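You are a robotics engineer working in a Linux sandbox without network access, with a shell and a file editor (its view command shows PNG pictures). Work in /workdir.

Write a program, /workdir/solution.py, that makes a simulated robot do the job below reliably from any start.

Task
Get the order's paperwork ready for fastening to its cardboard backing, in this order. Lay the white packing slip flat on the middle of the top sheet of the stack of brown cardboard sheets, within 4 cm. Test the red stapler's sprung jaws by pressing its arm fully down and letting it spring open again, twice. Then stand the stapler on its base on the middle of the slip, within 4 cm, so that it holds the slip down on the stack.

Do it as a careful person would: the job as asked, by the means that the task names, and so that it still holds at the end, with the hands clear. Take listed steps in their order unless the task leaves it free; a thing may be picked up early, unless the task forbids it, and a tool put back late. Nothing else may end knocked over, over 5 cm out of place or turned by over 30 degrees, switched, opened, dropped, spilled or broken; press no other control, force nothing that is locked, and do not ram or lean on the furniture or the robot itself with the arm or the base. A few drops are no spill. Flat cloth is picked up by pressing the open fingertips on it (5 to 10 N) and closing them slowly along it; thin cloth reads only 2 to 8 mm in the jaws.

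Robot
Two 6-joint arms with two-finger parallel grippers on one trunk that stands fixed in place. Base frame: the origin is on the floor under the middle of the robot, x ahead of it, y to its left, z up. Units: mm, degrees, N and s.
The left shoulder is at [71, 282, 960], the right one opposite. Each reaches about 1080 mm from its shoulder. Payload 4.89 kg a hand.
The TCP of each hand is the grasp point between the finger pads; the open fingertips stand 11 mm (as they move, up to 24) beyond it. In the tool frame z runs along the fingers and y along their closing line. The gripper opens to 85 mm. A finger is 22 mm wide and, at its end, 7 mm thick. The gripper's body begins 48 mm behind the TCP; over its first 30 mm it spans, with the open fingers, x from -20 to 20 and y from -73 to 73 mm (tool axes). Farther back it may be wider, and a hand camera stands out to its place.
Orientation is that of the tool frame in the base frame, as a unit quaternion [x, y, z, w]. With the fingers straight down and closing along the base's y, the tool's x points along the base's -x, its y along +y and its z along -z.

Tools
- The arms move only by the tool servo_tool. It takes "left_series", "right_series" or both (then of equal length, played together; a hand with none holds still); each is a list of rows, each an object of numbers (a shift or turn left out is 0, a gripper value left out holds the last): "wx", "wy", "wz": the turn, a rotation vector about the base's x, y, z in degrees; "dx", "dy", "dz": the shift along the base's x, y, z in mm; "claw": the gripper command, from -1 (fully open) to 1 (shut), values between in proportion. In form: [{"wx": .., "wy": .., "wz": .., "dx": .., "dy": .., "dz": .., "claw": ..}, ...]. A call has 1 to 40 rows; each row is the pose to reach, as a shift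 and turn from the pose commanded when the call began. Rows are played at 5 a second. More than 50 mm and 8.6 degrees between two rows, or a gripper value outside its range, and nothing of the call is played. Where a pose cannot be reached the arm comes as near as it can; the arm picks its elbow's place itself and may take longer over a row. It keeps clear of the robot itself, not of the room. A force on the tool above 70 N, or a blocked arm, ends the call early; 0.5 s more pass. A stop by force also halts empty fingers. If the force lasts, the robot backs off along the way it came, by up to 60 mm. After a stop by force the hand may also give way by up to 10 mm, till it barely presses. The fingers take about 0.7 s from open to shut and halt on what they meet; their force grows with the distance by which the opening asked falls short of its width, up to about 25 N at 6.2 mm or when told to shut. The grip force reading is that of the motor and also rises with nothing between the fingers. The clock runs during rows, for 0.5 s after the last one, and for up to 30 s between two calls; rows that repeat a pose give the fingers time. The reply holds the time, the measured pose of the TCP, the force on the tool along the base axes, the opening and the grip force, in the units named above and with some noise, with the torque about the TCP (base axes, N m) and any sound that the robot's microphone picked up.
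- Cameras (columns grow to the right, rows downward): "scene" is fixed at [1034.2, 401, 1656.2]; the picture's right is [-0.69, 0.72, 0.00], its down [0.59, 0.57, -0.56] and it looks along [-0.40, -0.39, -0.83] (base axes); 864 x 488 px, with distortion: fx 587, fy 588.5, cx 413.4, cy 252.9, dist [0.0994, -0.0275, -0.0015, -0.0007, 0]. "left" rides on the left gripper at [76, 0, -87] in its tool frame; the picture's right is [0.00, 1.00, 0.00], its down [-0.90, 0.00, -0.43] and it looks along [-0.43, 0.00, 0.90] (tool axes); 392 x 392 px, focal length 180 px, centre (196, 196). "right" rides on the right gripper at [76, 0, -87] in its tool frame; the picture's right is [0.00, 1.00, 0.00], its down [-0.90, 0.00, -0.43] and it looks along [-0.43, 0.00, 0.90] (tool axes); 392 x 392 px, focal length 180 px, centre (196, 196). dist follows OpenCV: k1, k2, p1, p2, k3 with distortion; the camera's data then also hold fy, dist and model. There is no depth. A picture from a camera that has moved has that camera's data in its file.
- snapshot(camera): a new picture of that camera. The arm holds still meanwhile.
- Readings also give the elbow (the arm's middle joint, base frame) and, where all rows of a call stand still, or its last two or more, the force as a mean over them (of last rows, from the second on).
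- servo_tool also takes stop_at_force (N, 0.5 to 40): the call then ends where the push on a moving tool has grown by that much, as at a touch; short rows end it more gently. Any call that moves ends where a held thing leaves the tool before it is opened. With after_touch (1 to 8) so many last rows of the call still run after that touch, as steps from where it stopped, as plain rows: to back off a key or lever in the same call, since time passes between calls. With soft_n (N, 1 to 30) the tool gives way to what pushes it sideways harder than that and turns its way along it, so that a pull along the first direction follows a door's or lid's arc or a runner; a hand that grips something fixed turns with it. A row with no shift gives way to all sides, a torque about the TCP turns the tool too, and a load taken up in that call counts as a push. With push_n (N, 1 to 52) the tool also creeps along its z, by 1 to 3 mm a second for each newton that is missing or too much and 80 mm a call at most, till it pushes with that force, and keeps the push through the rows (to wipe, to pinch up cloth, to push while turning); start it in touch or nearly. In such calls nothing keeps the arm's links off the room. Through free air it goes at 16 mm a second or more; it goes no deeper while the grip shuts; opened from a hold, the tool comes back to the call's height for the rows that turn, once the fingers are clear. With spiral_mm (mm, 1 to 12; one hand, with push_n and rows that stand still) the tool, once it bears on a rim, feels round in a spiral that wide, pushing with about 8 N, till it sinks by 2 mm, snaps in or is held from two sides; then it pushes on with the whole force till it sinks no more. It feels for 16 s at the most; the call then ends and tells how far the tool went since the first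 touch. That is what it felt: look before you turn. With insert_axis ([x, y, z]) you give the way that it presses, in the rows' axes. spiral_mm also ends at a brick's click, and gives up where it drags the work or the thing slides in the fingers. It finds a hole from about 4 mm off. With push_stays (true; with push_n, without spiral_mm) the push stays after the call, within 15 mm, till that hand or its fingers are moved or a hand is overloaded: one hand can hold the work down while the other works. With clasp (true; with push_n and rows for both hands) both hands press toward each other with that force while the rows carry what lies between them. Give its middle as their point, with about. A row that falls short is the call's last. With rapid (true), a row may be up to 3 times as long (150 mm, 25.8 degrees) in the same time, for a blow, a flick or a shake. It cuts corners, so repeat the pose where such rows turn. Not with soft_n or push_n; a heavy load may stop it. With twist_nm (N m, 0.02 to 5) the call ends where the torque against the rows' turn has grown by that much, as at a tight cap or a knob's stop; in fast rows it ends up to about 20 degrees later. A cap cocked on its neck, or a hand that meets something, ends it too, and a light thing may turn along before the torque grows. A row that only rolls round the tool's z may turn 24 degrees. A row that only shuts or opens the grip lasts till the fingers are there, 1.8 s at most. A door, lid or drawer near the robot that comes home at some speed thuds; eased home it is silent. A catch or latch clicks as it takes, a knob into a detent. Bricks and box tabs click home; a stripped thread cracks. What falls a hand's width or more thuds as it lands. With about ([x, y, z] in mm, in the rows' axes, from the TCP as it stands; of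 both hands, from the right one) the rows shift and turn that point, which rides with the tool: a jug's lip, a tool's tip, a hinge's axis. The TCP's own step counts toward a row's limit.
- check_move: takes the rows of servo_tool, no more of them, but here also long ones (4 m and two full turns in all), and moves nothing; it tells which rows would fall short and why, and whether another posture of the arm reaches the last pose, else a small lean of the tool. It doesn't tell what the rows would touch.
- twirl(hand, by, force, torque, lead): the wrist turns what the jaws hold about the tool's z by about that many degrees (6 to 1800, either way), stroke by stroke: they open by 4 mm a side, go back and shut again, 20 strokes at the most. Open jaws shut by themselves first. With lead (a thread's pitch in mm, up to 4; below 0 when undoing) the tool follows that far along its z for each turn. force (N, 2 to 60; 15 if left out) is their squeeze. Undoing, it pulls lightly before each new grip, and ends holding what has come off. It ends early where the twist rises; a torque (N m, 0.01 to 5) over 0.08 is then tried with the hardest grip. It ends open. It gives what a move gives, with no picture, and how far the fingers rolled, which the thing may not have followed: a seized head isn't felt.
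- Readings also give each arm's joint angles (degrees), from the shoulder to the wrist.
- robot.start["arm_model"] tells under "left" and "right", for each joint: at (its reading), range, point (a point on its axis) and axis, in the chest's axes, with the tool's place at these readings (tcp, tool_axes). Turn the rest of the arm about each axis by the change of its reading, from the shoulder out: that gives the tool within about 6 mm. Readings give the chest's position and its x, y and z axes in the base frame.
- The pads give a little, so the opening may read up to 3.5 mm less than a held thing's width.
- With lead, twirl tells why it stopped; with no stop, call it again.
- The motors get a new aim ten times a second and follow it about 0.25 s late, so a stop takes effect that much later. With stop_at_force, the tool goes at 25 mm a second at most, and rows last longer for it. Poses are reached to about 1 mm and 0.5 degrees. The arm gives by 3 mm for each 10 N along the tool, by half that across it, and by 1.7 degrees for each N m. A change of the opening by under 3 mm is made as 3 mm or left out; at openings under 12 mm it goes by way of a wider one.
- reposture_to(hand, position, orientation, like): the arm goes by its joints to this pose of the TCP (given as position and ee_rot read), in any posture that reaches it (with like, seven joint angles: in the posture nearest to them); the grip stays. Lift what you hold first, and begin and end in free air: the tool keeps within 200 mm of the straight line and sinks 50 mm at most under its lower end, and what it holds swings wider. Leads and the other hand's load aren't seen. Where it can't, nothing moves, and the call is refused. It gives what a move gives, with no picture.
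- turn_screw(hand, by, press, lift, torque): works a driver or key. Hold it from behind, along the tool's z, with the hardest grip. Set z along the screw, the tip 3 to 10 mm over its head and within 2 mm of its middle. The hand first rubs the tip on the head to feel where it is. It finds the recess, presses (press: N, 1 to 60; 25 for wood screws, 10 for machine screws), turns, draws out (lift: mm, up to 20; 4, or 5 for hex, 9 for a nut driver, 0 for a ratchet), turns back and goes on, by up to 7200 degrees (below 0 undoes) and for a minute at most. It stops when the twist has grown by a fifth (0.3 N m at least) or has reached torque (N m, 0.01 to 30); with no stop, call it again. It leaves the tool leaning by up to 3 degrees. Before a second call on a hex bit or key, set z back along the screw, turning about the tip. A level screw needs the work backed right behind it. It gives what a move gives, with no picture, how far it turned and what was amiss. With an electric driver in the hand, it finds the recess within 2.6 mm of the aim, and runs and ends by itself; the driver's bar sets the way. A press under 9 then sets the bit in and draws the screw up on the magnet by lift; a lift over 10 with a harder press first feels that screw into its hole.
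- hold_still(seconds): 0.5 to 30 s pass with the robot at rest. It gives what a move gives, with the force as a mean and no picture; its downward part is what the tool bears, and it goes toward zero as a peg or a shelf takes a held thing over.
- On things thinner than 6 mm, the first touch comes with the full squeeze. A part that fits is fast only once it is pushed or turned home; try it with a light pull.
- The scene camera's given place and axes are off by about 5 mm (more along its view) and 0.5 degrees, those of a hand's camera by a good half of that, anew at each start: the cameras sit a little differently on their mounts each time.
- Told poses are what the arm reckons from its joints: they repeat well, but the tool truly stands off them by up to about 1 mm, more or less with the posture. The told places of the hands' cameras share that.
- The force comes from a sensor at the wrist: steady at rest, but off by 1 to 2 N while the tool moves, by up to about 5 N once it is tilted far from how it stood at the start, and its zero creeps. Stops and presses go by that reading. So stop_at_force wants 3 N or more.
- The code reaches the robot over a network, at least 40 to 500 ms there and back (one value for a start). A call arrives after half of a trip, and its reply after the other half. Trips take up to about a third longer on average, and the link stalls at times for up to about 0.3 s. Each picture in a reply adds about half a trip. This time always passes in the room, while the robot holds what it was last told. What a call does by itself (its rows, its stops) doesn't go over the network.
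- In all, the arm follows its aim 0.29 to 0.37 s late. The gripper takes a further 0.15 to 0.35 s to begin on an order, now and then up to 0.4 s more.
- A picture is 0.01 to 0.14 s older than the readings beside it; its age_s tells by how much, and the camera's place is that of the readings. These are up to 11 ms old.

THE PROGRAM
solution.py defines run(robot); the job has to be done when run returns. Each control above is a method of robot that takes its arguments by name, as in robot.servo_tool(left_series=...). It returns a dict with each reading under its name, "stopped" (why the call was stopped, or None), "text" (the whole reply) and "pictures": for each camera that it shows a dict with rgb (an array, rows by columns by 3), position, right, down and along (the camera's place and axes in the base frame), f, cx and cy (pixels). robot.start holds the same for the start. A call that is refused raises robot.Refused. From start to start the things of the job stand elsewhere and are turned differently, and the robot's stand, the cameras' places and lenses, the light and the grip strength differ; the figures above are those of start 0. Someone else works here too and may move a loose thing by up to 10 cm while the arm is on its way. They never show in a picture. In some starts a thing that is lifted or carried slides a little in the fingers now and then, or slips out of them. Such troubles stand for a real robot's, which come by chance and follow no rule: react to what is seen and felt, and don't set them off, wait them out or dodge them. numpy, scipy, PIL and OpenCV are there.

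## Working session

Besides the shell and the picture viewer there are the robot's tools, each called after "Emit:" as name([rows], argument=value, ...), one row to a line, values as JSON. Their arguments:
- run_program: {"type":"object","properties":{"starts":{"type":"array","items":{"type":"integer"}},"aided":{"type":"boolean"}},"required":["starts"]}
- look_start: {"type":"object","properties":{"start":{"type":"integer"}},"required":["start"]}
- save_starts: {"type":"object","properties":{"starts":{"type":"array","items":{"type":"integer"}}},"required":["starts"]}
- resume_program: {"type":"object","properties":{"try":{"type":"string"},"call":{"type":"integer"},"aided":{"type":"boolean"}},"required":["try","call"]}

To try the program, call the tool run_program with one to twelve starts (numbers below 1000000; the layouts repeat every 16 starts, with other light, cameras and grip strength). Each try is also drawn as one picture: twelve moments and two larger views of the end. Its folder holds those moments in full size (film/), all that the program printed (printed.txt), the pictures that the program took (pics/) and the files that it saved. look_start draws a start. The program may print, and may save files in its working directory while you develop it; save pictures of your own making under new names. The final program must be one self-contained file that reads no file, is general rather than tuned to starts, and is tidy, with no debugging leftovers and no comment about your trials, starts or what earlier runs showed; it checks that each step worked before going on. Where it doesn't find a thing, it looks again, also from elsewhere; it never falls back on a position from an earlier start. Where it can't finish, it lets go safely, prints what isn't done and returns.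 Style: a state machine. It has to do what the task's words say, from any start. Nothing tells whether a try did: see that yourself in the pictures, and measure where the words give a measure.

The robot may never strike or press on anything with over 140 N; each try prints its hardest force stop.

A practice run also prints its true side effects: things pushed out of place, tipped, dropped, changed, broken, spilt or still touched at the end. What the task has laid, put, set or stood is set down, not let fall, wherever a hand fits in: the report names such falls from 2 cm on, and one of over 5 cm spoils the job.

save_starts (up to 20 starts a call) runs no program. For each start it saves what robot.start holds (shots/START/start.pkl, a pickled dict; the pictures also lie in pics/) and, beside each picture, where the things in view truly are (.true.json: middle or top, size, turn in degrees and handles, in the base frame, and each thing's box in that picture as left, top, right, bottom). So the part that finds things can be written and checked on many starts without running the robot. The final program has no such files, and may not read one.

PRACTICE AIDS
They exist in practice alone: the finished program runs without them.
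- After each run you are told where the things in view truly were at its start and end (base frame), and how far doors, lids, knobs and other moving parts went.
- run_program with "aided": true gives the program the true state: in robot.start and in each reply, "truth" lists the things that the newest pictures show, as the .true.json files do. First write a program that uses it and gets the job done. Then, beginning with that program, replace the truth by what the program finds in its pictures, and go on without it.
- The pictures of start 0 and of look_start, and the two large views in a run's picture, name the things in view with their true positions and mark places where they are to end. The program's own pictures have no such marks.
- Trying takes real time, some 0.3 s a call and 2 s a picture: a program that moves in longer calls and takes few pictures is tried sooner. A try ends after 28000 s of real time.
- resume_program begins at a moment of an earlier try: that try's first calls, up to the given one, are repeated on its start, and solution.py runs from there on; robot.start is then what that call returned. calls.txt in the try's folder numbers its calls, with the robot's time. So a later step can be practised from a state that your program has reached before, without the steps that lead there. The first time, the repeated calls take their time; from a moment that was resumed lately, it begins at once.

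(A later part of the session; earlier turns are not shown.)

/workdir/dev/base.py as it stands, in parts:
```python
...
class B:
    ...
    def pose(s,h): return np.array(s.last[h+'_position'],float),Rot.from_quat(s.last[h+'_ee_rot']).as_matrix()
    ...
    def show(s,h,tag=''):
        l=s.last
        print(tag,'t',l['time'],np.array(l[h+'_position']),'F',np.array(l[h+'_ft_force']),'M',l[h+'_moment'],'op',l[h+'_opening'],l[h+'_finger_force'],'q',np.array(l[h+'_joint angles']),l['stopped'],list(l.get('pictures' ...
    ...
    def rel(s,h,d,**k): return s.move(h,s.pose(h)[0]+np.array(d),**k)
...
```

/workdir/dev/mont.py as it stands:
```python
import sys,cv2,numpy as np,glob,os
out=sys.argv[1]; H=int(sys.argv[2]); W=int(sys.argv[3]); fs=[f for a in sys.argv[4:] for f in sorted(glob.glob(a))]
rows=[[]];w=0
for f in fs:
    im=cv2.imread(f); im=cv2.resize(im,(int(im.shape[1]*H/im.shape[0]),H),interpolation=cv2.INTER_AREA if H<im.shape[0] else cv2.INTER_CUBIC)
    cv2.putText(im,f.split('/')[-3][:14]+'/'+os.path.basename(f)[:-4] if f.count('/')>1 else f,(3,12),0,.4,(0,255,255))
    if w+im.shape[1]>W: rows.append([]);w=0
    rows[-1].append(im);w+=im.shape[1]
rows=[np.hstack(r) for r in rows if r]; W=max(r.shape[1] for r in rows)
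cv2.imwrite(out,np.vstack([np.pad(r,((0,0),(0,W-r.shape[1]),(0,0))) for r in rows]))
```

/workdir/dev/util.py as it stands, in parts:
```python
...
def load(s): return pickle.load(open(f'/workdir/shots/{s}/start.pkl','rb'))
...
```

Emit:
run_program(starts=[1,2,3,4,5,7,10,13])

```text
start 1: the program ran to its end; ended at 266 s after 204 calls; force stops 0; side effects: card pad was pushed out of place; drawer stapler arm is still touched; drawer stapler was dropped, not set down; stapler was let fall 7 cm into its place; picture: runs/007_start1/film.png
truly, at the start (base frame, mm): packing slip middle [438.0, 57.0, 750.0], turned 45.0 degrees; cardboard sheet middle [750.0, 28.0, 757.0], turned -45.0 degrees; stapler arm middle [933.0, -131.0, 791.0], turned to -0.0 degrees (shut 0.0, open 9.0); stapler middle [933.0, -129.0, 766.0], turned -63.0 degrees; cardboard sheet middle [750.0, 28.0, 752.0], turned -45.0 degrees; spent tape roll middle [851.0, 354.0, 769.0], turned 22.0 degrees; tape dispenser guard middle [845.0, 410.0, 776.0], turned to 0.0 degrees (shut 10.0, open 80.0); tape dispenser middle [882.0, 387.0, 775.0], turned -45.0 degrees
truly, at the end (base frame, mm): packing slip middle [526.0, 266.0, 760.0], turned 55.0 degrees; cardboard sheet middle [510.0, 264.0, 757.0], turned -33.0 degrees; stapler arm middle [636.0, 156.0, 791.0], turned to -0.0 degrees (shut 0.0, open 9.0); stapler middle [637.0, 157.0, 766.0], turned -123.0 degrees; cardboard sheet middle [510.0, 263.0, 752.0], turned -33.0 degrees; spent tape roll middle [851.0, 354.0, 769.0], turned 22.0 degrees; tape dispenser guard middle [845.0, 410.0, 776.0], turned to 0.0 degrees (shut 10.0, open 80.0); tape dispenser middle [882.0, 387.0, 775.0], turned -45.0 degrees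; new tape roll middle [989.0, 232.0, 767.0], turned -37.0 degrees; tape dispenser roller middle [916.0, 412.0, 775.0], turned to -0.0 degrees (shut 0.0, open 360.0)
truly, parts that move: stapler arm turns from 0 (shut) to 9 (open) degrees: -0 at the start, -0 to 9 on the way, -0 at the end; tape dispenser guard turns from 10 (shut) to 80 (open) degrees: 0 at the start, 0 to 0 on the way, 0 at the end; order carton back flap turns from 0 (shut) to 125 (open) degrees: 104 at the start, 104 to 104 on the way, 104 at the end; order carton right flap turns from 0 (shut) to 125 (open) degrees: 110 at the start, 110 to 110 on the way, 110 at the end; tape dispenser roller turns from 0 (shut) to 360 (open) degrees: -0 at the start, -0 to -0 on the way, -0 at the end
nd_stapler
   # lifted 36.0 [0.5, 0.9, 0.3]
   # hover 35.5 [-0.5, -0.4, 1.8]
   # slip False [0. 0. 0.]
setback: the right hand felt no surface at the expected height
 166.2 s  recover
   # stapler scene [634.9 216.6 544.1] -113.8 misfit 21.94 size 59 margin 1.2 whole 1.0
   # stapler scene [768.9  34.4 756.2] 40.5 misfit 0.69 size 82 margin 1.6 whole 1.0
 173.8 s  take_stapler
   # stapler right [771.8  29.5 741.3] 39.2 misfit 0.92 size 115 margin 5.3 whole 1.0
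   # grip with right [ 0.  0. -1.] roll -0.0 spin 4
   # overlap 0.78 False
   # gripped 35.5 [-0.7, -0.2, 0.3]
 186.2 s  stand_stapler
   # lifted 35.5 [-0.5, -0.1, -2.5]
   # hover 35.5 [0.0, 0.1, -2.4]
   # slip False [0. 0. 0.]
   # down 0.6
 194.5 s  check_all
   # stapler left [748.2  18.  768.5] -136.8 misfit 0.92 size 89 margin 1.0 whole 1.0
slip 14 mm from the middle of the stack, stapler 178 mm from the middle of the slip
 204.2 s  take_stapler
   # stapler right [759.5  32.6 742.7] 43.0 misfit 0.62 size 113 margin 2.6 whole 1.0
   # stapler right [759.9  33.  741.4] 43.0 misfit 0.5 size 119 margin 3.0 whole 1.0
   # grip with right [ 0.  0. -1.] roll -0.0 spin 14
   # overlap 0.86 False
   # gripped 35.2 [-0.8, 0.5, 1.2]
 222.3 s  stand_stapler
   # lifted 35.5 [0.2, -0.8, 0.1]
   # hover 35.5 [4.6, -0.6, 5.7]
   # slip False [0. 0. 0.]
setback: the right hand felt no surface at the expected height
 229.7 s  recover
   # stapler scene [525.8 282.2 659.6] -95.5 misfit 10.52 size 56 margin 1.5 whole 1.0
   # stapler scene [633.9 159.1 756.2] 57.1 misfit 0.68 size 76 margin 3.9 whole 1.0
 237.1 s  take_stapler
   # stapler left [635.5 152.4 749.3] 56.1 misfit 0.47 size 119 margin 6.3 whole 1.0
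   # grip with left [ 0.  0. -1.] roll -0.0 spin 0
   # overlap 0.86 False
   # gripped 35.5 [0.2, -1.1, -0.3]
 248.1 s  stand_stapler
   # lifted 35.5 [-0.4, -0.5, -2.9]
   # hover 35.5 [-0.4, -0.9, -2.3]
   # slip False [0. 0. 0.]
setback: the left hand felt no surface at the expected height
 251.8 s  recover
   # stapler scene [640.3 164.6 759.7] 56.6 misfit 0.67 size 76 margin 3.6 whole 1.0
 253.6 s  take_stapler
   # stapler left [643.1 163.6 753.7] 57.6 misfit 0.42 size 118 margin 2.7 whole 1.0
   # grip with left [ 0.  0. -1.] roll -0.0 spin 1
   # overlap 0.87 False
   # gripped 35.5 [-0.5, -0.8, -0.3]
 262.4 s  stand_stapler
   # lifted 35.5 [-0.5, -0.3, -2.6]
   # hover 35.5 [-0.2, -0.3, -2.1]
   # slip False [0. 0. 0.]
setback: the left hand felt no surface at the expected height
not done

start 2: the program ran to its end; ended at 177 s after 109 calls; force stops 0; side effects: none; picture: runs/007_start2/film.png
truly, at the start (base frame, mm): packing slip middle [474.0, 92.0, 750.0], turned 45.0 degrees; cardboard sheet middle [785.0, 64.0, 757.0], turned -45.0 degrees; stapler arm middle [953.0, -123.0, 791.0], turned to -0.0 degrees (shut 0.0, open 9.0); stapler middle [954.0, -123.0, 766.0], turned 146.0 degrees; spent tape roll middle [886.0, 390.0, 769.0], turned 23.0 degrees; tape dispenser guard middle [880.0, 446.0, 776.0], turned to 0.0 degrees (shut 10.0, open 80.0); tape dispenser middle [917.0, 423.0, 775.0], turned -45.0 degrees; cardboard sheet middle [785.0, 64.0, 752.0], turned -45.0 degrees; new tape roll middle [1024.0, 268.0, 767.0], turned -37.0 degrees
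truly, at the end (base frame, mm): packing slip middle [788.0, 71.0, 760.0], turned 44.0 degrees; cardboard sheet middle [785.0, 64.0, 757.0], turned -45.0 degrees; stapler arm middle [784.0, 63.0, 801.0], turned to -0.0 degrees (shut 0.0, open 9.0); stapler middle [785.0, 64.0, 776.0], turned -135.0 degrees
truly, parts that move: stapler arm turns from 0 (shut) to 9 (open) degrees: -0 at the start, -0 to 9 on the way, -0 at the end; tape dispenser guard turns from 10 (shut) to 80 (open) degrees: 0 at the start, 0 to 0 on the way, 0 at the end; order carton back flap turns from 0 (shut) to 125 (open) degrees: 104 at the start, 104 to 104 on the way, 104 at the end; order carton left flap turns from 0 (shut) to 125 (open) degrees: 97 at the start, 97 to 97 on the way, 97 at the end; order carton right flap turns from 0 (shut) to 125 (open) degrees: 110 at the start, 110 to 110 on the way, 110 at the end; order carton front flap turns from 0 (shut) to 125 (open) degrees: 100 at the start, 100 to 100 on the way, 100 at the end
   0.0 s  survey
   # stapler scene [ 957.9 -126.2  751. ] -34.2 misfit 0.51 size 87 margin 9.3 whole 1.0
   9.1 s  plan_slip
   # plan left 28 120 [508. -39. 753.] edge 97.5 45.4
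   9.1 s  slide_slip
   # slide [473.2  88.6 752.6] 45.0 [ -66.5 -114.6    0. ] 45.0
   # touch 750.3 [ 0.6  0.6 -2.2]
   # slide [495.    5.1 750.3] 44.8 [-24.5 -40.    0. ] 45.2
   # touch 750.3 [-0.4  0.5  0. ]
   # slide [503.2 -32.4 750.3] 44.4 [-4.4 -7.7  0. ] 45.3
  47.1 s  take_slip
   # wedge 8.8 [0.3, -0.3, 5.9]
   # lifted 0.4 35.0
  60.9 s  lay_slip
   # hover 0.4 True [783.7  63.9 760.3] [-3.5 -0.9  0. ]
   # lay touch 759.1
  79.3 s  check_slip
the slip lies 10 mm from the middle of the stack
  84.1 s  test_stapler
   # stapler scene [ 956.4 -125.7  747.5] -34.2 misfit 0.44 size 86 margin 7.1 whole 1.0
   # stapler right [ 958.5 -126.1  746.1] -34.6 misfit 0.66 size 101 margin 10.7 whole 1.0
   # press with right [ 0.44 -0.3  -0.85]
   # top -2.4 overlap 0.93
   # down 10.1 4.3 None
   # down 13.4 5.6 None
   # down 13.5 11.8 None
   # down 13.6 17.0 None
the stapler's arm went down by 14 mm to its stop
   # up 4.7 2.3
   # top -2.2 overlap 0.93
   # down 10.3 4.2 None
   # down 13.1 4.8 None
   # down 13.7 9.4 None
   # down 13.8 15.5 None
the stapler's arm went down by 14 mm to its stop
   # up 5.0 2.4
 138.4 s  take_stapler
   # stapler right [ 957.6 -125.2  745.4] -34.6 misfit 0.53 size 114 margin 12.9 whole 1.0
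   # grip with right [ 0.23 -0.16 -0.96] roll 0.0 spin 79
   # overlap 0.91 False
   # gripped 35.3 [-1.0, -0.4, -0.1]
 147.9 s  stand_stapler
   # lifted 35.3 [-0.8, 0.2, -3.0]
   # hover 35.3 [-1.0, 0.4, -2.3]
   # slip False [0. 0. 0.]
   # down -0.5
 161.5 s  check_all
   # stapler left [785.1  61.4 759.3] 44.8 misfit 0.21 size 92 margin 16.0 whole 1.0
slip 10 mm from the middle of the stack, stapler 6 mm from the middle of the slip
done

start 3: the program ran to its end; ended at 197 s after 143 calls; force stops 0; side effects: none; picture: runs/007_start3/film.png
truly, at the start (base frame, mm): packing slip middle [438.0, 57.0, 750.0], turned 45.0 degrees; cardboard sheet middle [750.0, 29.0, 757.0], turned -45.0 degrees; stapler arm middle [942.0, -188.0, 791.0], turned to -0.0 degrees (shut 0.0, open 9.0); stapler middle [942.0, -186.0, 766.0], turned -83.0 degrees; cardboard sheet middle [750.0, 29.0, 752.0], turned -45.0 degrees; spent tape roll middle [851.0, 354.0, 769.0], turned 23.0 degrees; tape dispenser guard middle [845.0, 411.0, 776.0], turned to 0.0 degrees (shut 10.0, open 80.0); tape dispenser middle [882.0, 387.0, 775.0], turned -45.0 degrees; new tape roll middle [989.0, 232.0, 767.0], turned -37.0 degrees; tape dispenser roller middle [916.0, 413.0, 775.0], turned to -0.0 degrees (shut 0.0, open 360.0)
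truly, at the end (base frame, mm): packing slip middle [758.0, 39.0, 760.0], turned 44.0 degrees; cardboard sheet middle [750.0, 29.0, 757.0], turned -45.0 degrees; stapler arm middle [754.0, 43.0, 801.0], turned to -0.0 degrees (shut 0.0, open 9.0); stapler middle [755.0, 44.0, 776.0], turned -135.0 degrees
truly, parts that move: stapler arm turns from 0 (shut) to 9 (open) degrees: -0 at the start, -0 to 9 on the way, -0 at the end; tape dispenser guard turns from 10 (shut) to 80 (open) degrees: 0 at the start, 0 to 0 on the way, 0 at the end; tape dispenser roller turns from 0 (shut) to 360 (open) degrees: -0 at the start, -0 to -0 on the way, -0 at the end
   0.0 s  survey
   # stapler scene [ 940.8 -184.8  755.5] 96.8 misfit 0.29 size 92 margin 14.5 whole 1.0
   7.9 s  plan_slip
   # plan left 28 240 [ 560. -158.  756.] edge 98.0 45.2
   7.9 s  slide_slip
   # slide [435.8  57.1 756. ] 45.0 [ -67.2 -239.9    0. ] 44.9
   # touch 750.8 [-0.1  0.  -5.2]
   # slide [474.3 -14.2 750.8] 44.7 [ -44.7 -162.2    0. ] 45.0
   # touch 750.8 [0.2 0.  0. ]
   # slide [513.6 -91.2 750.8] 45.3 [-17.9 -80.    0. ] 44.8
   # touch 751.1 [0.2 1.2 0.3]
   # slide [ 542.4 -139.3  751.1] 44.1 [ -5.2 -25.6   0. ] 45.1
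   # touch 750.9 [-0.4  0.6 -0.2]
   # slide [ 551.7 -155.6  750.9] 44.2 [ 0.1 -7.4  0. ] 45.2
  76.1 s  take_slip
   # wedge 9.1 [1.8, 1.8, 6.6]
   # lifted 0.4 26.9
  89.9 s  lay_slip
   # hover 0.4 True [750.1  34.7 760.9] [-0.5  4.8  0. ]
   # lay touch 759.9
 108.7 s  check_slip
the slip lies 16 mm from the middle of the stack
 113.4 s  test_stapler
   # stapler scene [ 939.6 -183.5  751.3] 96.8 misfit 0.27 size 92 margin 11.7 whole 1.0
   # stapler right [ 941.7 -188.2  757.8] 96.8 misfit 0.81 size 127 margin 10.1 whole 1.0
   # press with right [ 0.1   0.01 -0.99]
   # top 0.0 overlap 0.91
   # down 10.1 5.4 None
   # down 13.2 7.0 None
   # down 13.4 13.5 None
the stapler's arm went down by 13 mm to its stop
   # up 3.7 1.7
   # top -1.4 overlap 0.92
   # down 9.7 5.1 None
   # down 11.6 7.6 None
   # down 11.8 13.1 None
the stapler's arm went down by 12 mm to its stop
   # up 3.8 1.3
 160.2 s  take_stapler
   # stapler right [ 941.9 -189.3  757.9] 96.9 misfit 0.8 size 125 margin 7.0 whole 1.0
   # grip with right [ 0.1   0.01 -0.99] roll -6.0 spin -53
   # overlap 0.91 False
   # gripped 35.9 [0.2, -0.8, 1.3]
 169.7 s  stand_stapler
   # lifted 35.9 [-0.1, -0.3, -2.5]
   # hover 35.9 [-0.3, -1.5, -2.7]
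   # slip False [0. 0. 0.]
   # down 2.5
 181.8 s  check_all
   # stapler left [754.3  46.4 762.6] 45.2 misfit 0.28 size 89 margin 12.9 whole 1.0
slip 16 mm from the middle of the stack, stapler 7 mm from the middle of the slip
done

start 4: the program ran to its end; ended at 184 s after 113 calls; force stops 0; side effects: none; picture: runs/007_start4/film.png
truly, at the start (base frame, mm): packing slip middle [438.0, 127.0, 750.0], turned 45.0 degrees; cardboard sheet middle [750.0, 99.0, 757.0], turned -45.0 degrees; stapler arm middle [932.0, -118.0, 791.0], turned to -0.0 degrees (shut 0.0, open 9.0); stapler middle [933.0, -117.0, 766.0], turned -100.0 degrees; cardboard sheet middle [750.0, 99.0, 752.0], turned -45.0 degrees; spent tape roll middle [851.0, 425.0, 769.0], turned 22.0 degrees; tape dispenser guard middle [845.0, 481.0, 776.0], turned to 0.0 degrees (shut 10.0, open 80.0)
truly, at the end (base frame, mm): packing slip middle [774.0, 104.0, 760.0], turned 46.0 degrees; cardboard sheet middle [772.0, 109.0, 757.0], turned -47.0 degrees; stapler arm middle [766.0, 101.0, 801.0], turned to -0.0 degrees (shut 0.0, open 9.0); stapler middle [767.0, 102.0, 776.0], turned -135.0 degrees
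truly, parts that move: stapler arm turns from 0 (shut) to 9 (open) degrees: -0 at the start, -0 to 9 on the way, -0 at the end; tape dispenser guard turns from 10 (shut) to 80 (open) degrees: 0 at the start, 0 to 0 on the way, 0 at the end; tape dispenser roller turns from 0 (shut) to 360 (open) degrees: -0 at the start, -0 to -0 on the way, -0 at the end
   0.0 s  survey
   # stapler scene [ 942.4 -114.5  754.9] 80.0 misfit 0.53 size 107 margin 5.4 whole 1.0
   8.6 s  plan_slip
   # plan left 28 80 [447.  30. 757.] edge 97.9 45.3
   8.6 s  slide_slip
   # slide [432.8 127.2 757.2] 45.1 [-59.1 -78.9   0. ] 45.3
   # touch 750.1 [ 1.4 -2.3 -7.1]
   # slide [442.   48.5 750.1] 45.9 [-19.2 -17.    0. ] 45.1
   # touch 750.2 [ 3.  -2.3  0.1]
   # slide [439.1  27.2 750.2] 45.7 [-1.3 -4.   0. ] 45.2
  45.1 s  take_slip
   # wedge 8.4 [1.4, 0.1, 7.0]
   # lifted 0.4 30.0
  59.2 s  lay_slip
   # hover 0.4 False [762.9  99.3 760.2] [0. 0. 0.]
   # lay touch 759.2
  79.5 s  check_slip
the slip lies 17 mm from the middle of the stack
  95.9 s  test_stapler
   # stapler scene [ 940.3 -112.7  750.4] 79.9 misfit 0.37 size 106 margin 7.1 whole 1.0
   # stapler right [ 930.7 -111.6  749.6] 80.3 misfit 0.43 size 103 margin 13.4 whole 1.0
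   # press with right [ 0.09  0.52 -0.85]
   # top -3.9 overlap 0.94
   # down 9.7 4.3 None
   # down 11.8 7.3 None
   # down 11.9 13.5 None
the stapler's arm went down by 12 mm to its stop
   # up 4.4 2.1
   # top -1.1 overlap 0.94
   # down 10.4 4.6 None
   # down 14.6 5.3 None
   # down 14.9 10.6 None
   # down 15.0 16.9 None
the stapler's arm went down by 15 mm to its stop
   # up 4.0 1.6
 146.4 s  take_stapler
   # stapler right [ 931.1 -112.1  748.1] 80.2 misfit 0.4 size 115 margin 17.6 whole 1.0
   # stapler right [912.  441.7 750.7] 58.2 misfit 0.51 size 36 margin 1.9 whole 0.0
   # grip with right [ 0.05  0.27 -0.96] roll -0.0 spin -35
   # overlap 0.92 False
   # gripped 35.2 [2.1, 0.5, 1.4]
 155.8 s  stand_stapler
   # lifted 35.2 [0.3, 0.7, -3.1]
   # hover 35.2 [0.3, 1.1, -2.9]
   # slip False [0. 0. 0.]
   # down 1.2
 168.5 s  check_all
   # stapler left [761.9 102.9 762.2] 45.3 misfit 0.47 size 99 margin 3.6 whole 1.0
slip 17 mm from the middle of the stack, stapler 7 mm from the middle of the slip
done

start 5: the program ran to its end; ended at 170 s after 135 calls; force stops 0; side effects: slip tipped; slip on the floor; card pad on the floor; card pad on the floor; card pad was pushed out of place; card pad was pushed out of place; picture: runs/007_start5/film.png
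truly, at the start (base frame, mm): packing slip middle [509.0, 198.0, 750.0], turned 45.0 degrees; cardboard sheet middle [820.0, 170.0, 757.0], turned -45.0 degrees; stapler arm middle [1032.0, -60.0, 791.0], turned to -0.0 degrees (shut 0.0, open 9.0); stapler middle [1030.0, -60.0, 766.0], turned 4.0 degrees; cardboard sheet middle [820.0, 170.0, 752.0], turned -45.0 degrees; spent tape roll middle [922.0, 496.0, 769.0], turned 22.0 degrees; tape dispenser guard middle [916.0, 552.0, 776.0], turned to 0.0 degrees (shut 10.0, open 80.0); tape dispenser middle [952.0, 528.0, 775.0], turned -45.0 degrees; tape dispenser roller middle [986.0, 554.0, 775.0], turned to -0.0 degrees (shut 0.0, open 360.0); new tape roll middle [1060.0, 373.0, 767.0], turned -37.0 degrees
truly, at the end (base frame, mm): packing slip middle [368.0, -380.0, 0.0], turned -142.0 degrees; cardboard sheet middle [173.0, -304.0, 30.0], turned -77.0 degrees; stapler arm middle [1032.0, -60.0, 791.0], turned to -0.0 degrees (shut 0.0, open 9.0); stapler middle [1030.0, -60.0, 766.0], turned 4.0 degrees
truly, parts that move: stapler arm turns from 0 (shut) to 9 (open) degrees: -0 at the start, -0 to -0 on the way, -0 at the end; tape dispenser guard turns from 10 (shut) to 80 (open) degrees: 0 at the start, 0 to 0 on the way, 0 at the end; tape dispenser roller turns from 0 (shut) to 360 (open) degrees: -0 at the start, -0 to -0 on the way, -0 at the end
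   0.0 s  survey
   # stapler scene [1032.2  -64.4  751.7] -176.1 misfit 0.32 size 88 margin 2.7 whole 1.0
   7.6 s  plan_slip
   # plan left 28 0 [461. 152. 752.] edge 97.4 45.5
   7.6 s  slide_slip
   # slide [507.6 198.1 752.2] 44.9 [-66.8  -0.    0. ] 44.9
   # touch 750.4 [ 0.5 -0.2 -1.8]
   # slide [473.7 160.5 750.4] 45.1 [-17.4   2.6   0. ] 45.0
   # touch 750.5 [ 0.4 -0.3  0.1]
   # slide [460.5 150.5 750.5] 45.5 [-1.3  0.4  0. ] 45.1
  35.5 s  take_slip
   # wedge 10.1 [0.3, -3.3, 4.1]
   # lifted 0.4 14.9
  48.1 s  lay_slip
   # hover 0.4 True [872.2 175.4 760.5] [43.6 11.6  0. ]
   # hover 0.4 True [872.2 175.3 760.5] [ 0.  -0.1  0. ]
   # lay touch 759.4
  68.0 s  check_slip
the slip lies 57 mm from the middle of the stack
  72.4 s  plan_slip
   # plan left 28 0 [653. -43. 751.] edge 351.7 45.1
  72.4 s  slide_slip
   # slide [880.  184.7 760.5] 45.5 [-321.7    0.4  -10. ] 45.1
   # touch 760.5 [ 0.3 -0.3  0. ]
   # slide [789.   94.1 760.5] 45.5 [-1.932e+02 -1.000e-01 -1.000e+01] 45.1
   # touch 760.5 [ 0.4 -0.1  0. ]
   # slide [698.8   4.1 750.5] 44.4 [-65.8  -0.4   0. ] 45.1
   # touch 760.3 [-0.9 -1.3  9.8]
   # slide [294.2  58.  760.3] 163.2 [ 181.7 -325.     0. ] 45.1
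setback: the left hand felt no surface at the expected height
 125.0 s  recover
 127.1 s  check_slip
setback: the stack is nowhere to be seen
not done

start 7: the program ran to its end; ended at 200 s after 109 calls; force stops 0; side effects: none; picture: runs/007_start7/film.png
truly, at the start (base frame, mm): packing slip middle [474.0, 163.0, 750.0], turned 45.0 degrees; cardboard sheet middle [785.0, 134.0, 757.0], turned -45.0 degrees; stapler arm middle [953.0, -68.0, 791.0], turned to -0.0 degrees (shut 0.0, open 9.0); stapler middle [952.0, -67.0, 766.0], turned -47.0 degrees; cardboard sheet middle [785.0, 134.0, 752.0], turned -45.0 degrees
truly, at the end (base frame, mm): packing slip middle [787.0, 137.0, 760.0], turned 45.0 degrees; cardboard sheet middle [785.0, 134.0, 757.0], turned -45.0 degrees; stapler arm middle [786.0, 134.0, 801.0], turned to -0.0 degrees (shut 0.0, open 9.0); stapler middle [787.0, 135.0, 776.0], turned -135.0 degrees
truly, parts that move: stapler arm turns from 0 (shut) to 9 (open) degrees: -0 at the start, -0 to 9 on the way, -0 at the end; tape dispenser guard turns from 10 (shut) to 80 (open) degrees: 0 at the start, 0 to 0 on the way, 0 at the end; order carton back flap turns from 0 (shut) to 125 (open) degrees: 104 at the start, 104 to 104 on the way, 104 at the end; order carton left flap turns from 0 (shut) to 125 (open) degrees: 97 at the start, 97 to 97 on the way, 97 at the end; tape dispenser roller turns from 0 (shut) to 360 (open) degrees: -0 at the start, -0 to -0 on the way, -0 at the end
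   0.0 s  survey
   # stapler scene [951.8 -61.4 754.2] 132.7 misfit 0.35 size 104 margin 20.6 whole 1.0
  10.0 s  plan_slip
   # plan left 28 80 [482.  58. 755.] edge 98.3 45.2
  10.0 s  slide_slip
   # slide [474.8 161.3 755.3] 44.9 [-66.3 -78.1   0. ] 45.1
   # touch 749.8 [-0.7  0.  -5.4]
   # slide [482.1  78.4 749.8] 44.0 [-14.5 -14.4   0. ] 45.1
   # touch 749.8 [ 0.2 -1.4  0. ]
   # slide [481.3  60.8 749.8] 44.9 [-2.  -2.5  0. ] 45.1
  55.6 s  take_slip
   # wedge 9.9 [0.9, 0.8, 4.4]
   # lifted 0.4 26.6
  71.3 s  lay_slip
   # hover 0.4 True [780.  148.9 759.8] [-5.5  8.8  0. ]
   # hover 0.4 True [784.3 132.3 759.8] [  4.3 -16.6   0. ]
   # hover 0.4 True [784.1 131.5 759.8] [-0.2 -0.8  0. ]
   # lay touch 758.7
  98.5 s  check_slip
the slip lies 7 mm from the middle of the stack
 103.8 s  test_stapler
   # stapler scene [950.4 -58.8 750.8] 132.8 misfit 0.31 size 104 margin 15.9 whole 1.0
   # stapler left [948.7 -67.3 749.8] 132.9 misfit 0.41 size 88 margin 25.2 whole 1.0
   # press with left [ 0.28 -0.3  -0.91]
   # top -2.7 overlap 0.74
   # down 9.8 3.7 None
   # down 12.5 5.1 None
   # down 12.7 10.4 None
   # down 12.8 16.6 None
the stapler's arm went down by 13 mm to its stop
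   # up 4.8 2.0
   # top -2.7 overlap 0.75
   # down 10.1 3.9 None
   # down 12.6 5.9 None
   # down 12.7 11.1 None
   # down 12.9 17.1 None
the stapler's arm went down by 13 mm to its stop
   # up 4.4 1.7
 160.1 s  take_stapler
   # stapler left [949.3 -67.8 749.3] 132.5 misfit 0.42 size 80 margin 18.9 whole 1.0
   # grip with left [ 0.36 -0.39 -0.85] roll -0.0 spin -88
   # overlap 0.88 False
   # gripped 35.1 [1.4, 1.0, 1.8]
 172.2 s  stand_stapler
   # lifted 35.1 [-0.5, -0.7, -2.9]
   # hover 35.1 [-0.8, -1.1, -2.0]
   # slip False [0. 0. 0.]
   # down 1.6
 187.9 s  check_all
   # stapler left [788.8 133.2 759.5] 44.4 misfit 0.32 size 103 margin 4.2 whole 1.0
slip 6 mm from the middle of the stack, stapler 3 mm from the middle of the slip
done

start 10: the program ran to its end; ended at 200 s after 155 calls; force stops 0; side effects: card pad was pushed out of place; picture: runs/007_start10/film.png
truly, at the start (base frame, mm): packing slip middle [403.0, 163.0, 750.0], turned 45.0 degrees; cardboard sheet middle [714.0, 134.0, 757.0], turned -45.0 degrees; stapler arm middle [853.0, -6.0, 791.0], turned to -0.0 degrees (shut 0.0, open 9.0); stapler middle [854.0, -6.0, 766.0], turned -149.0 degrees; spent tape roll middle [815.0, 460.0, 769.0], turned 22.0 degrees; cardboard sheet middle [714.0, 134.0, 752.0], turned -45.0 degrees; tape dispenser guard middle [810.0, 516.0, 776.0], turned to 0.0 degrees (shut 10.0, open 80.0); tape dispenser middle [846.0, 493.0, 775.0], turned -45.0 degrees
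truly, at the end (base frame, mm): packing slip middle [892.0, 210.0, 760.0], turned 47.0 degrees; cardboard sheet middle [876.0, 90.0, 757.0], turned -43.0 degrees; stapler arm middle [1076.0, 144.0, 791.0], turned to -0.0 degrees (shut 0.0, open 9.0); stapler middle [1078.0, 145.0, 766.0], turned -139.0 degrees
truly, parts that move: stapler arm turns from 0 (shut) to 9 (open) degrees: -0 at the start, -0 to -0 on the way, -0 at the end; tape dispenser guard turns from 10 (shut) to 80 (open) degrees: 0 at the start, 0 to 0 on the way, 0 at the end; tape dispenser roller turns from 0 (shut) to 360 (open) degrees: -0 at the start, -0 to -0 on the way, -0 at the end
   0.0 s  survey
   # stapler scene [854.    1.3 755.1] 31.5 misfit 0.89 size 117 margin 1.8 whole 1.0
   8.6 s  plan_slip
   # plan left 34 40 [384.  86. 748.] edge 98.4 45.0
   8.6 s  slide_slip
   # slide [404.6 164.2 747.7] 44.9 [-67.3 -41.1   0. ] 45.0
   # touch 749.7 [ 1.1 -0.1  2. ]
   # slide [388.6 100.6 749.7] 44.7 [-11.8  -7.5   0. ] 44.9
   # touch 749.8 [0.2 1.2 0.1]
   # slide [386.3  89.3 749.8] 44.0 [-2.2 -1.   0. ] 45.0
  42.8 s  take_slip
   # wedge 13.6 [-4.3, 0.5, 6.0]
   # lifted 0.5 28.9
  56.5 s  lay_slip
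   # hover 0.5 True [706.  153.  759.8] [ 5.2 -0.4  0. ]
   # lay touch 758.0
  76.2 s  check_slip
the slip lies 24 mm from the middle of the stack
  80.7 s  plan_slip
   # plan left 28 0 [512. -40. 750.] edge 311.9 45.0
  80.7 s  slide_slip
   # slide [713.1 160.3 759.8] 44.1 [-2.836e+02  1.000e-01 -1.000e+01] 45.0
   # touch 759.3 None
   # slide [659.9 183.2 759.8] 43.2 [-262.2  -53.7  -10. ] 45.0
   # touch 759.6 [-0.7  2.   0. ]
   # slide [589.4  75.8 749.8] 44.9 [-136.4  -27.6    0. ] 45.0
   # touch 759.6 [ 1.2 -2.7  0. ]
   # slide [517.  -30.7 749.8] 49.9 [-11.4  -3.5   0. ] 44.2
   # touch 759.5 [0.8 2.4 9.7]
   # slide [512.8 -41.8 759.5] 46.8 [-0.6  1.4  0. ] 44.2
 130.3 s  take_slip
   # wedge 20.0 [-4.0, 0.4, 5.7]
   # lifted 10.3 36.2
 147.3 s  lay_slip
   # hover 9.9 True [766.7 118.4 769.5] [ 51.7 -16.4   0. ]
   # hover 9.9 True [806.5 123.1 769.5] [39.9  4.6  0. ]
   # hover 9.9 False [806.5 123.1 769.5] [0. 0. 0.]
setback: the left hand felt no surface at the expected height
 165.8 s  recover
 168.0 s  check_slip
the slip lies 107 mm from the middle of the stack
 172.3 s  plan_slip
   # plan right 34 80 [ 627. -160.  760.] edge 469.0 44.2
 177.9 s  slide_slip
setback: no clear way for the right hand
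 177.9 s  recover
 177.9 s  check_slip
the slip lies 106 mm from the middle of the stack
 183.2 s  plan_slip
   # plan right 34 80 [ 628. -161.  760.] edge 469.0 44.2
 188.9 s  slide_slip
setback: no clear way for the right hand
 188.9 s  recover
 188.9 s  check_slip
the slip lies 106 mm from the middle of the stack
 194.3 s  plan_slip
   # plan right 34 80 [ 628. -161.  760.] edge 469.0 44.2
 199.9 s  slide_slip
setback: no clear way for the right hand
not done

start 13: the program ran to its end; ended at 199 s after 158 calls; force stops 0; side effects: none; picture: runs/007_start13/film.png
truly, at the start (base frame, mm): packing slip middle [438.0, 57.0, 750.0], turned 45.0 degrees; cardboard sheet middle [750.0, 29.0, 757.0], turned -45.0 degrees; stapler arm middle [1002.0, -179.0, 791.0], turned to -0.0 degrees (shut 0.0, open 9.0); stapler middle [1003.0, -178.0, 766.0], turned -119.0 degrees; cardboard sheet middle [750.0, 29.0, 752.0], turned -45.0 degrees
truly, at the end (base frame, mm): packing slip middle [752.0, 27.0, 760.0], turned 44.0 degrees; cardboard sheet middle [750.0, 29.0, 757.0], turned -45.0 degrees; stapler arm middle [750.0, 23.0, 801.0], turned to -0.0 degrees (shut 0.0, open 9.0); stapler middle [751.0, 24.0, 776.0], turned -136.0 degrees
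truly, parts that move: stapler arm turns from 0 (shut) to 9 (open) degrees: -0 at the start, -0 to 9 on the way, -0 at the end; tape dispenser guard turns from 10 (shut) to 80 (open) degrees: 0 at the start, 0 to 0 on the way, 0 at the end; tape dispenser roller turns from 0 (shut) to 360 (open) degrees: -0 at the start, -0 to -0 on the way, -0 at the end
4 -155.8    0. ] 45.2
   # touch 750.3 [0.5 0.7 0. ]
   # slide [ 528.3 -102.9  750.3] 44.6 [-15.3 -65.5   0. ] 45.2
   # touch 750.5 [0.4 0.6 0.2]
   # slide [ 550.9 -145.   750.5] 44.4 [ -2.8 -19.8   0. ] 45.4
   # touch 750.2 [ 0.8  1.  -0.3]
   # slide [ 560.4 -159.1  750.2] 44.3 [ 1.  -3.1  0. ] 45.4
  64.5 s  take_slip
   # wedge 11.3 [-1.2, -1.6, 7.0]
   # lifted 0.5 18.5
  77.2 s  lay_slip
   # hover 0.5 True [750.6  24.4 760.2] [  5.7 -17.    0. ]
   # hover 0.5 True [751.4  23.3 760.2] [ 0.7 -1.1  0. ]
   # lay touch 759.2
  95.1 s  check_slip
the slip lies 3 mm from the middle of the stack
  99.5 s  test_stapler
   # stapler scene [ 999.8 -170.2  752. ] 61.1 misfit 0.33 size 80 margin 5.3 whole 1.0
   # stapler right [1005.6 -173.8  749.5] 61.4 misfit 0.42 size 94 margin 16.3 whole 1.0
   # press with right [ 0.31  0.56 -0.77]
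setback: the right hand felt no surface at the expected height
 117.5 s  recover
   # stapler scene [ 957.9 -256.5  745. ] 59.1 misfit 1.95 size 79 margin 1.0 whole 1.0
   # stapler scene [ 957.9 -254.3  751. ] 61.7 misfit 0.3 size 81 margin 4.4 whole 1.0
 124.6 s  test_stapler
   # stapler scene [ 958.1 -254.4  751.8] 61.7 misfit 0.32 size 81 margin 3.8 whole 1.0
   # stapler right [ 964.4 -257.5  749. ] 62.0 misfit 0.4 size 115 margin 7.9 whole 1.0
   # press with right [ 0.13  0.24 -0.96]
   # top -3.6 overlap 0.97
   # down 10.3 4.6 None
   # down 12.0 9.2 None
   # down 12.1 15.1 None
the stapler's arm went down by 12 mm to its stop
   # up 3.5 2.4
   # top -1.8 overlap 0.98
   # down 9.7 3.8 None
   # down 13.2 5.4 None
   # down 13.8 10.8 None
   # down 13.9 16.7 None
the stapler's arm went down by 14 mm to its stop
   # up 4.5 2.3
 165.4 s  take_stapler
   # stapler right [ 964.  -258.3  748.5] 62.1 misfit 0.41 size 119 margin 6.8 whole 1.0
solution.py:373: RuntimeWarning: invalid value encountered in scalar divide
  return stapler, float(np.sqrt(np.mean(best.fun ** 2))), other.cost / best.cost
   # stapler right [922.  355.6 750.2] 91.5 misfit 0.0 size 38 margin nan whole 0.0
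   # grip with right [ 0.07  0.12 -0.99] roll -0.0 spin -18
   # overlap 0.96 False
   # gripped 35.5 [-1.1, -0.7, 0.4]
 173.0 s  stand_stapler
   # lifted 35.5 [-0.4, -0.2, -3.0]
   # hover 35.5 [-0.3, -0.6, -2.4]
   # slip False [0. 0. 0.]
   # down 1.5
 185.2 s  check_all
   # stapler left [755.3  25.9 757.1] 44.0 misfit 0.39 size 92 margin 5.2 whole 1.0
slip 3 mm from the middle of the stack, stapler 1 mm from the middle of the slip
done
```

```bash
cd /workdir; head -52 runs/007_start1/printed.txt | cut -c1-150; ls runs/007_start5/pics/*.png | xargs -n1 basename | tr '\n' ' '; echo;  ls runs/007_start4/pics/*.png | xargs -n1 basename | tr '\n' ' '; echo;  ls runs/007_start10/pics/*.png | xargs -n1 basename | tr '\n' ' '; echo; ls runs/007_start1/pics/*.png | xargs -n1 basename | tr '\n' ' '; ls runs/007_start1 runs/007_start1/film
```

```text
   0.0 s  survey
   # stapler scene [ 930.3 -119.6  751.4] 116.9 misfit 0.27 size 96 margin 24.1 whole 1.0
   7.9 s  plan_slip
   # plan left 28 240 [ 557. -162.  751.] edge 97.6 44.8
   7.9 s  slide_slip
   # slide [440.3  53.2 751.3] 44.8 [ -66.6 -234.5    0. ] 44.8
   # touch 749.9 [-0.   0.1 -1.4]
   # slide [485.3 -27.6 749.9] 44.5 [ -41.2 -145.5    0. ] 44.8
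   # touch 749.9 [-0.7 -0.5  0. ]
   # slide [ 527.1 -107.1  749.9] 44.7 [-15.3 -59.6   0. ] 44.7
   # touch 749.8 [-1.1  0.2 -0.1]
   # slide [ 546.  -143.   749.8] 44.1 [ -3.5 -20.8   0. ] 45.0
   # touch 750.0 [-0.7 -0.4  0.2]
   # slide [ 556.2 -157.   750. ] 44.4 [-0.8 -3.7  0. ] 44.8
  68.8 s  take_slip
   # wedge 9.9 [-0.2, 0.5, 4.2]
   # lifted 0.3 16.7
  81.9 s  lay_slip
   # hover 0.3 True [746.1  23.8 760. ] [ -1.3 -13.9   0. ]
   # hover 0.3 True [746.1  23.3 760. ] [-0.1 -0.6  0. ]
   # lay touch 758.8
 100.8 s  check_slip
the slip lies 12 mm from the middle of the stack
 105.3 s  test_stapler
   # stapler scene [ 930.3 -119.2  750.6] 116.9 misfit 0.27 size 96 margin 14.0 whole 1.0
   # stapler right [ 932.4 -131.8  738.2] 116.7 misfit 1.23 size 106 margin 10.1 whole 1.0
   # press with right [ 0.09  0.05 -0.99]
   # top -0.7 overlap 0.7
   # down 10.4 5.5 None
   # down 12.2 9.4 None
   # down 12.4 13.5 None
the stapler's arm went down by 12 mm to its stop
   # up 4.2 2.3
   # top -0.5 overlap 0.7
   # down 9.5 5.4 None
   # down 12.0 7.8 None
   # down 12.2 13.8 None
the stapler's arm went down by 12 mm to its stop
   # up 4.2 2.3
 149.6 s  take_stapler
   # stapler right [ 933.  -132.5  738.5] 116.4 misfit 1.21 size 111 margin 5.9 whole 1.0
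   # grip with right [ 0.09  0.05 -0.99] roll -6.0 spin -72
   # overlap 0.84 False
   # gripped 36.0 [0.8, 0.2, 0.7]
 158.7 s  stand_stapler
   # lifted 36.0 [0.5, 0.9, 0.3]
   # hover 35.5 [-0.5, -0.4, 1.8]
   # slip False [0. 0. 0.]
setback: the right hand felt no surface at the expected height
 166.2 s  recover
   # stapler scene [634.9 216.6 544.1] -113.8 misfit 21.94 size 59 margin 1.2 whole 1.0
   # stapler scene [768.9  34.4 756.2] 40.5 misfit 0.69 size 82 margin 1.6 whole 1.0
000_left.png 000_right.png 000_scene.png 001_scene.png 002_scene.png 008_left.png 009_scene.png 010_scene.png 014_left.png 019_left.png 027_left.png 031_left.png 038_left.png 048_left.png 049_scene.png 051_left.png 052_scene.png 065_left.png 069_left.png 074_left.png 081_left.png 086_left.png 093_left.png 098_left.png 105_left.png 108_left.png 109_scene.png 117_left.png 118_scene.png 121_scene.png 124_left.png 127_left.png 131_left.png 134_left.png 137_left.png 141_left.png 144_left.png 150_right.png 153_right.png 156_right.png 
000_left.png 000_right.png 000_scene.png 001_scene.png 002_scene.png 008_left.png 009_scene.png 010_scene.png 021_left.png 026_left.png 033_left.png 038_left.png 045_left.png 055_left.png 056_scene.png 069_left.png 070_scene.png 074_scene.png 078_left.png 079_scene.png 085_right.png 091_right.png 103_right.png 116_right.png 120_right.png 125_right.png 134_left.png 
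000_left.png 000_right.png 000_scene.png 001_scene.png 002_scene.png 008_left.png 009_scene.png 010_scene.png 036_left.png 041_left.png 048_left.png 053_left.png 060_left.png 069_left.png 070_scene.png 083_left.png 087_left.png 092_left.png 096_left.png 101_left.png 108_left.png 113_left.png 120_left.png 125_left.png 131_left.png 140_left.png 141_scene.png 143_left.png 144_scene.png 146_left.png 147_scene.png 158_left.png 159_scene.png 166_left.png 167_scene.png 174_left.png 175_scene.png 
000_left.png 000_right.png 000_scene.png 001_scene.png 002_scene.png 008_left.png 009_scene.png 010_scene.png 039_left.png 044_left.png 051_left.png 056_left.png 063_left.png 068_left.png 075_left.png 080_left.png 087_left.png 096_left.png 098_left.png 112_left.png 113_scene.png 119_right.png 125_right.png 137_right.png 148_right.png 152_right.png 157_right.png 160_scene.png 163_scene.png 166_right.png 170_right.png 174_right.png 183_left.png 189_right.png 192_right.png 196_right.png 200_right.png 205_scene.png 208_scene.png 211_left.png 214_left.png 219_left.png 222_scene.png 225_left.png 228_left.png 232_left.png runs/007_start1:
calls.txt
film
film.png
pics
printed.txt
solution.py

runs/007_start1/film:
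00_0s.png
01_8s.png
02_22s.png
03_51s.png
04_76s.png
05_94s.png
06_116s.png
07_138s.png
08_168s.png
09_205s.png
10_232s.png
11_266s.png
```

```bash
cd /workdir && python3 dev/mont.py /tmp/m.png 392 1960 runs/007_start5/pics/{048_left,049_scene,051_left,065_left}.png runs/007_start4/pics/{055_left,056_scene,069_left,078_left}.png runs/007_start10/pics/{069_left,070_scene,083_left,087_left}.png
```

```text
(no output)
```

View /tmp/m.png

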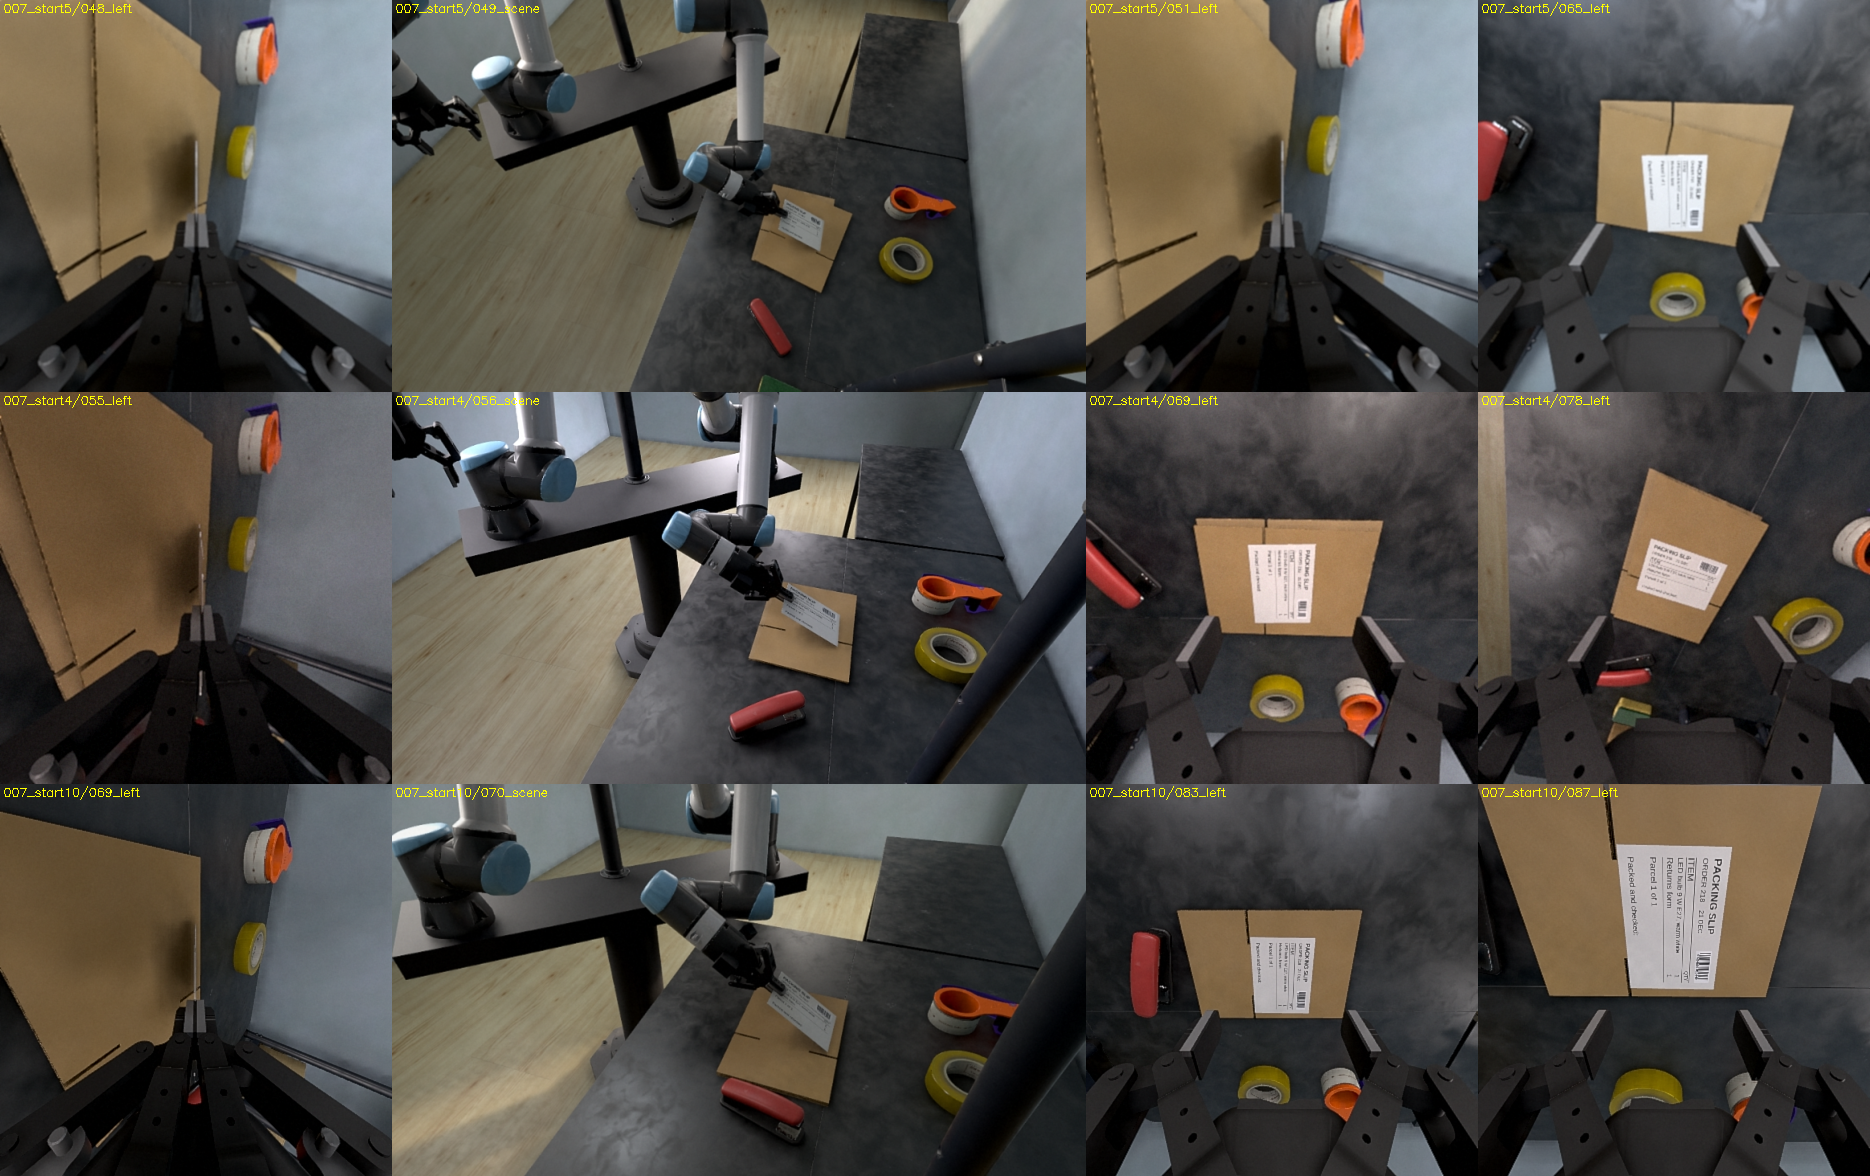

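```bash
cd /workdir && sed -n 26,42p runs/007_start5/calls.txt | tr '\n' ';'; echo; cat dev/base.py | head -40; python3 -c "
import json
for o in json.load(open('shots/5/pics/000_scene.true.json'))['things']: 
    if 'slip' in o['name'] or 'sheet' in o['name']: print(o)"
```

```text
26 30.0 s servo_tool;27 30.1 s snapshot;28 31.7 s servo_tool;29 33.2 s servo_tool;30 34.1 s servo_tool;31 34.2 s check_move;32 35.5 s servo_tool;33 35.6 s snapshot;34 39.9 s servo_tool;35 41.8 s servo_tool;36 43.7 s servo_tool;37 45.8 s servo_tool;38 48.1 s servo_tool;39 52.3 s servo_tool;40 52.4 s snapshot;41 52.6 s snapshot;42 54.2 s servo_tool;
import numpy as np, cv2, pickle
from scipy.spatial.transform import Rotation as Rot
np.set_printoptions(precision=1,suppress=True,linewidth=200)
UP=np.array([0,0,1.])
def frame(z,y):
    z=np.array(z,float);z/=np.linalg.norm(z); y=np.array(y,float); y-=z*(y@z); y/=np.linalg.norm(y)
    return np.stack([np.cross(y,z),y,z],1)
def claw(mm): return float(np.clip(1-2*mm/85,-1,1))
class B:
    def __init__(s,robot): s.r=robot; s.last=robot.start; s.n=0
    def pose(s,h): return np.array(s.last[h+'_position'],float),Rot.from_quat(s.last[h+'_ee_rot']).as_matrix()
    def rows(s,h,p,R,op=None,step=45,astep=8,hold=0):
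        p0,R0=s.pose(h)
        if R is None: R=R0
        d=np.array(p)-p0; w=np.degrees(Rot.from_matrix(R@R0.T).as_rotvec())
        n=int(max(1,np.ceil(np.linalg.norm(d)/step),np.ceil(np.linalg.norm(w)/astep)))
        out=[]
        for i in list(range(1,n+1))+[n]*hold:
            r=dict(zip(['dx','dy','dz','wx','wy','wz'],map(float,np.r_[d,w]*i/n)))
            if op is not None: r['claw']=claw(op)
            out.append(r)
        return out
    def show(s,h,tag=''):
        l=s.last
        print(tag,'t',l['time'],np.array(l[h+'_position']),'F',np.array(l[h+'_ft_force']),'M',l[h+'_moment'],'op',l[h+'_opening'],l[h+'_finger_force'],'q',np.array(l[h+'_joint angles']),l['stopped'],list(l.get('pictures',{})))
    def move(s,h,p,R=None,op=None,step=45,astep=8,hold=0,tag='',**k):
        s.last=s.r.servo_tool(**{h+'_series':s.rows(h,p,R,op,step,astep,hold)},**k); s.show(h,tag); return s.last
    def rel(s,h,d,**k): return s.move(h,s.pose(h)[0]+np.array(d),**k)
    def snap(s,*cams):
        for c in cams: r=s.r.snapshot(camera=c)
        return r
def thing(rep,name):
    c=[t for t in (rep['truth']['things'] if isinstance(rep['truth'],dict) else rep['truth']) if t['name']==name]
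    return max(c,key=lambda t:t['centre'][2]) if c else None
{'name': 'packing slip', 'centre': [509.0, 198.0, 750.0], 'size': [148.0, 105.0, 0.0], 'yaw': 45.0, 'tilt': 0, 'foot_top_z': [750.0, 750.0], 'box': [414, 175, 474, 214]}
{'name': 'cardboard sheet', 'centre': [820.0, 170.0, 757.0], 'size': [280.0, 200.0, 5.0], 'yaw': -45.0, 'tilt': 0, 'foot_top_z': [755.0, 760.0], 'box': [447, 227, 549, 346]}
{'name': 'cardboard sheet', 'centre': [820.0, 170.0, 752.0], 'size': [280.0, 200.0, 5.0], 'yaw': -45.0, 'tilt': 0, 'foot_top_z': [750.0, 755.0], 'box': [447, 284, 539, 347]}
```

```bash
cd /workdir && cat dev/base.py > solution.py && cat >> solution.py <<'EOF'
def tr(b,tag):
    r=b.r.snapshot(camera='scene')
    T=r['truth']['things'] if isinstance(r['truth'],dict) else r['truth']
    print('  ',tag,[(t['name'][:4],t['centre'],t['yaw'],t.get('tilt'),t['foot_top_z']) for t in T if 'slip' in t['name'] or 'sheet' in t['name']])
def run(robot):
    b=B(robot); b.show('left'); tr(b,'lifted')
    p=b.pose('left')[0]
    for i in range(5):
        b.rel('left',[368/5,12/5,0],step=22); tr(b,i)
EOF
```

```text
(no output)
```

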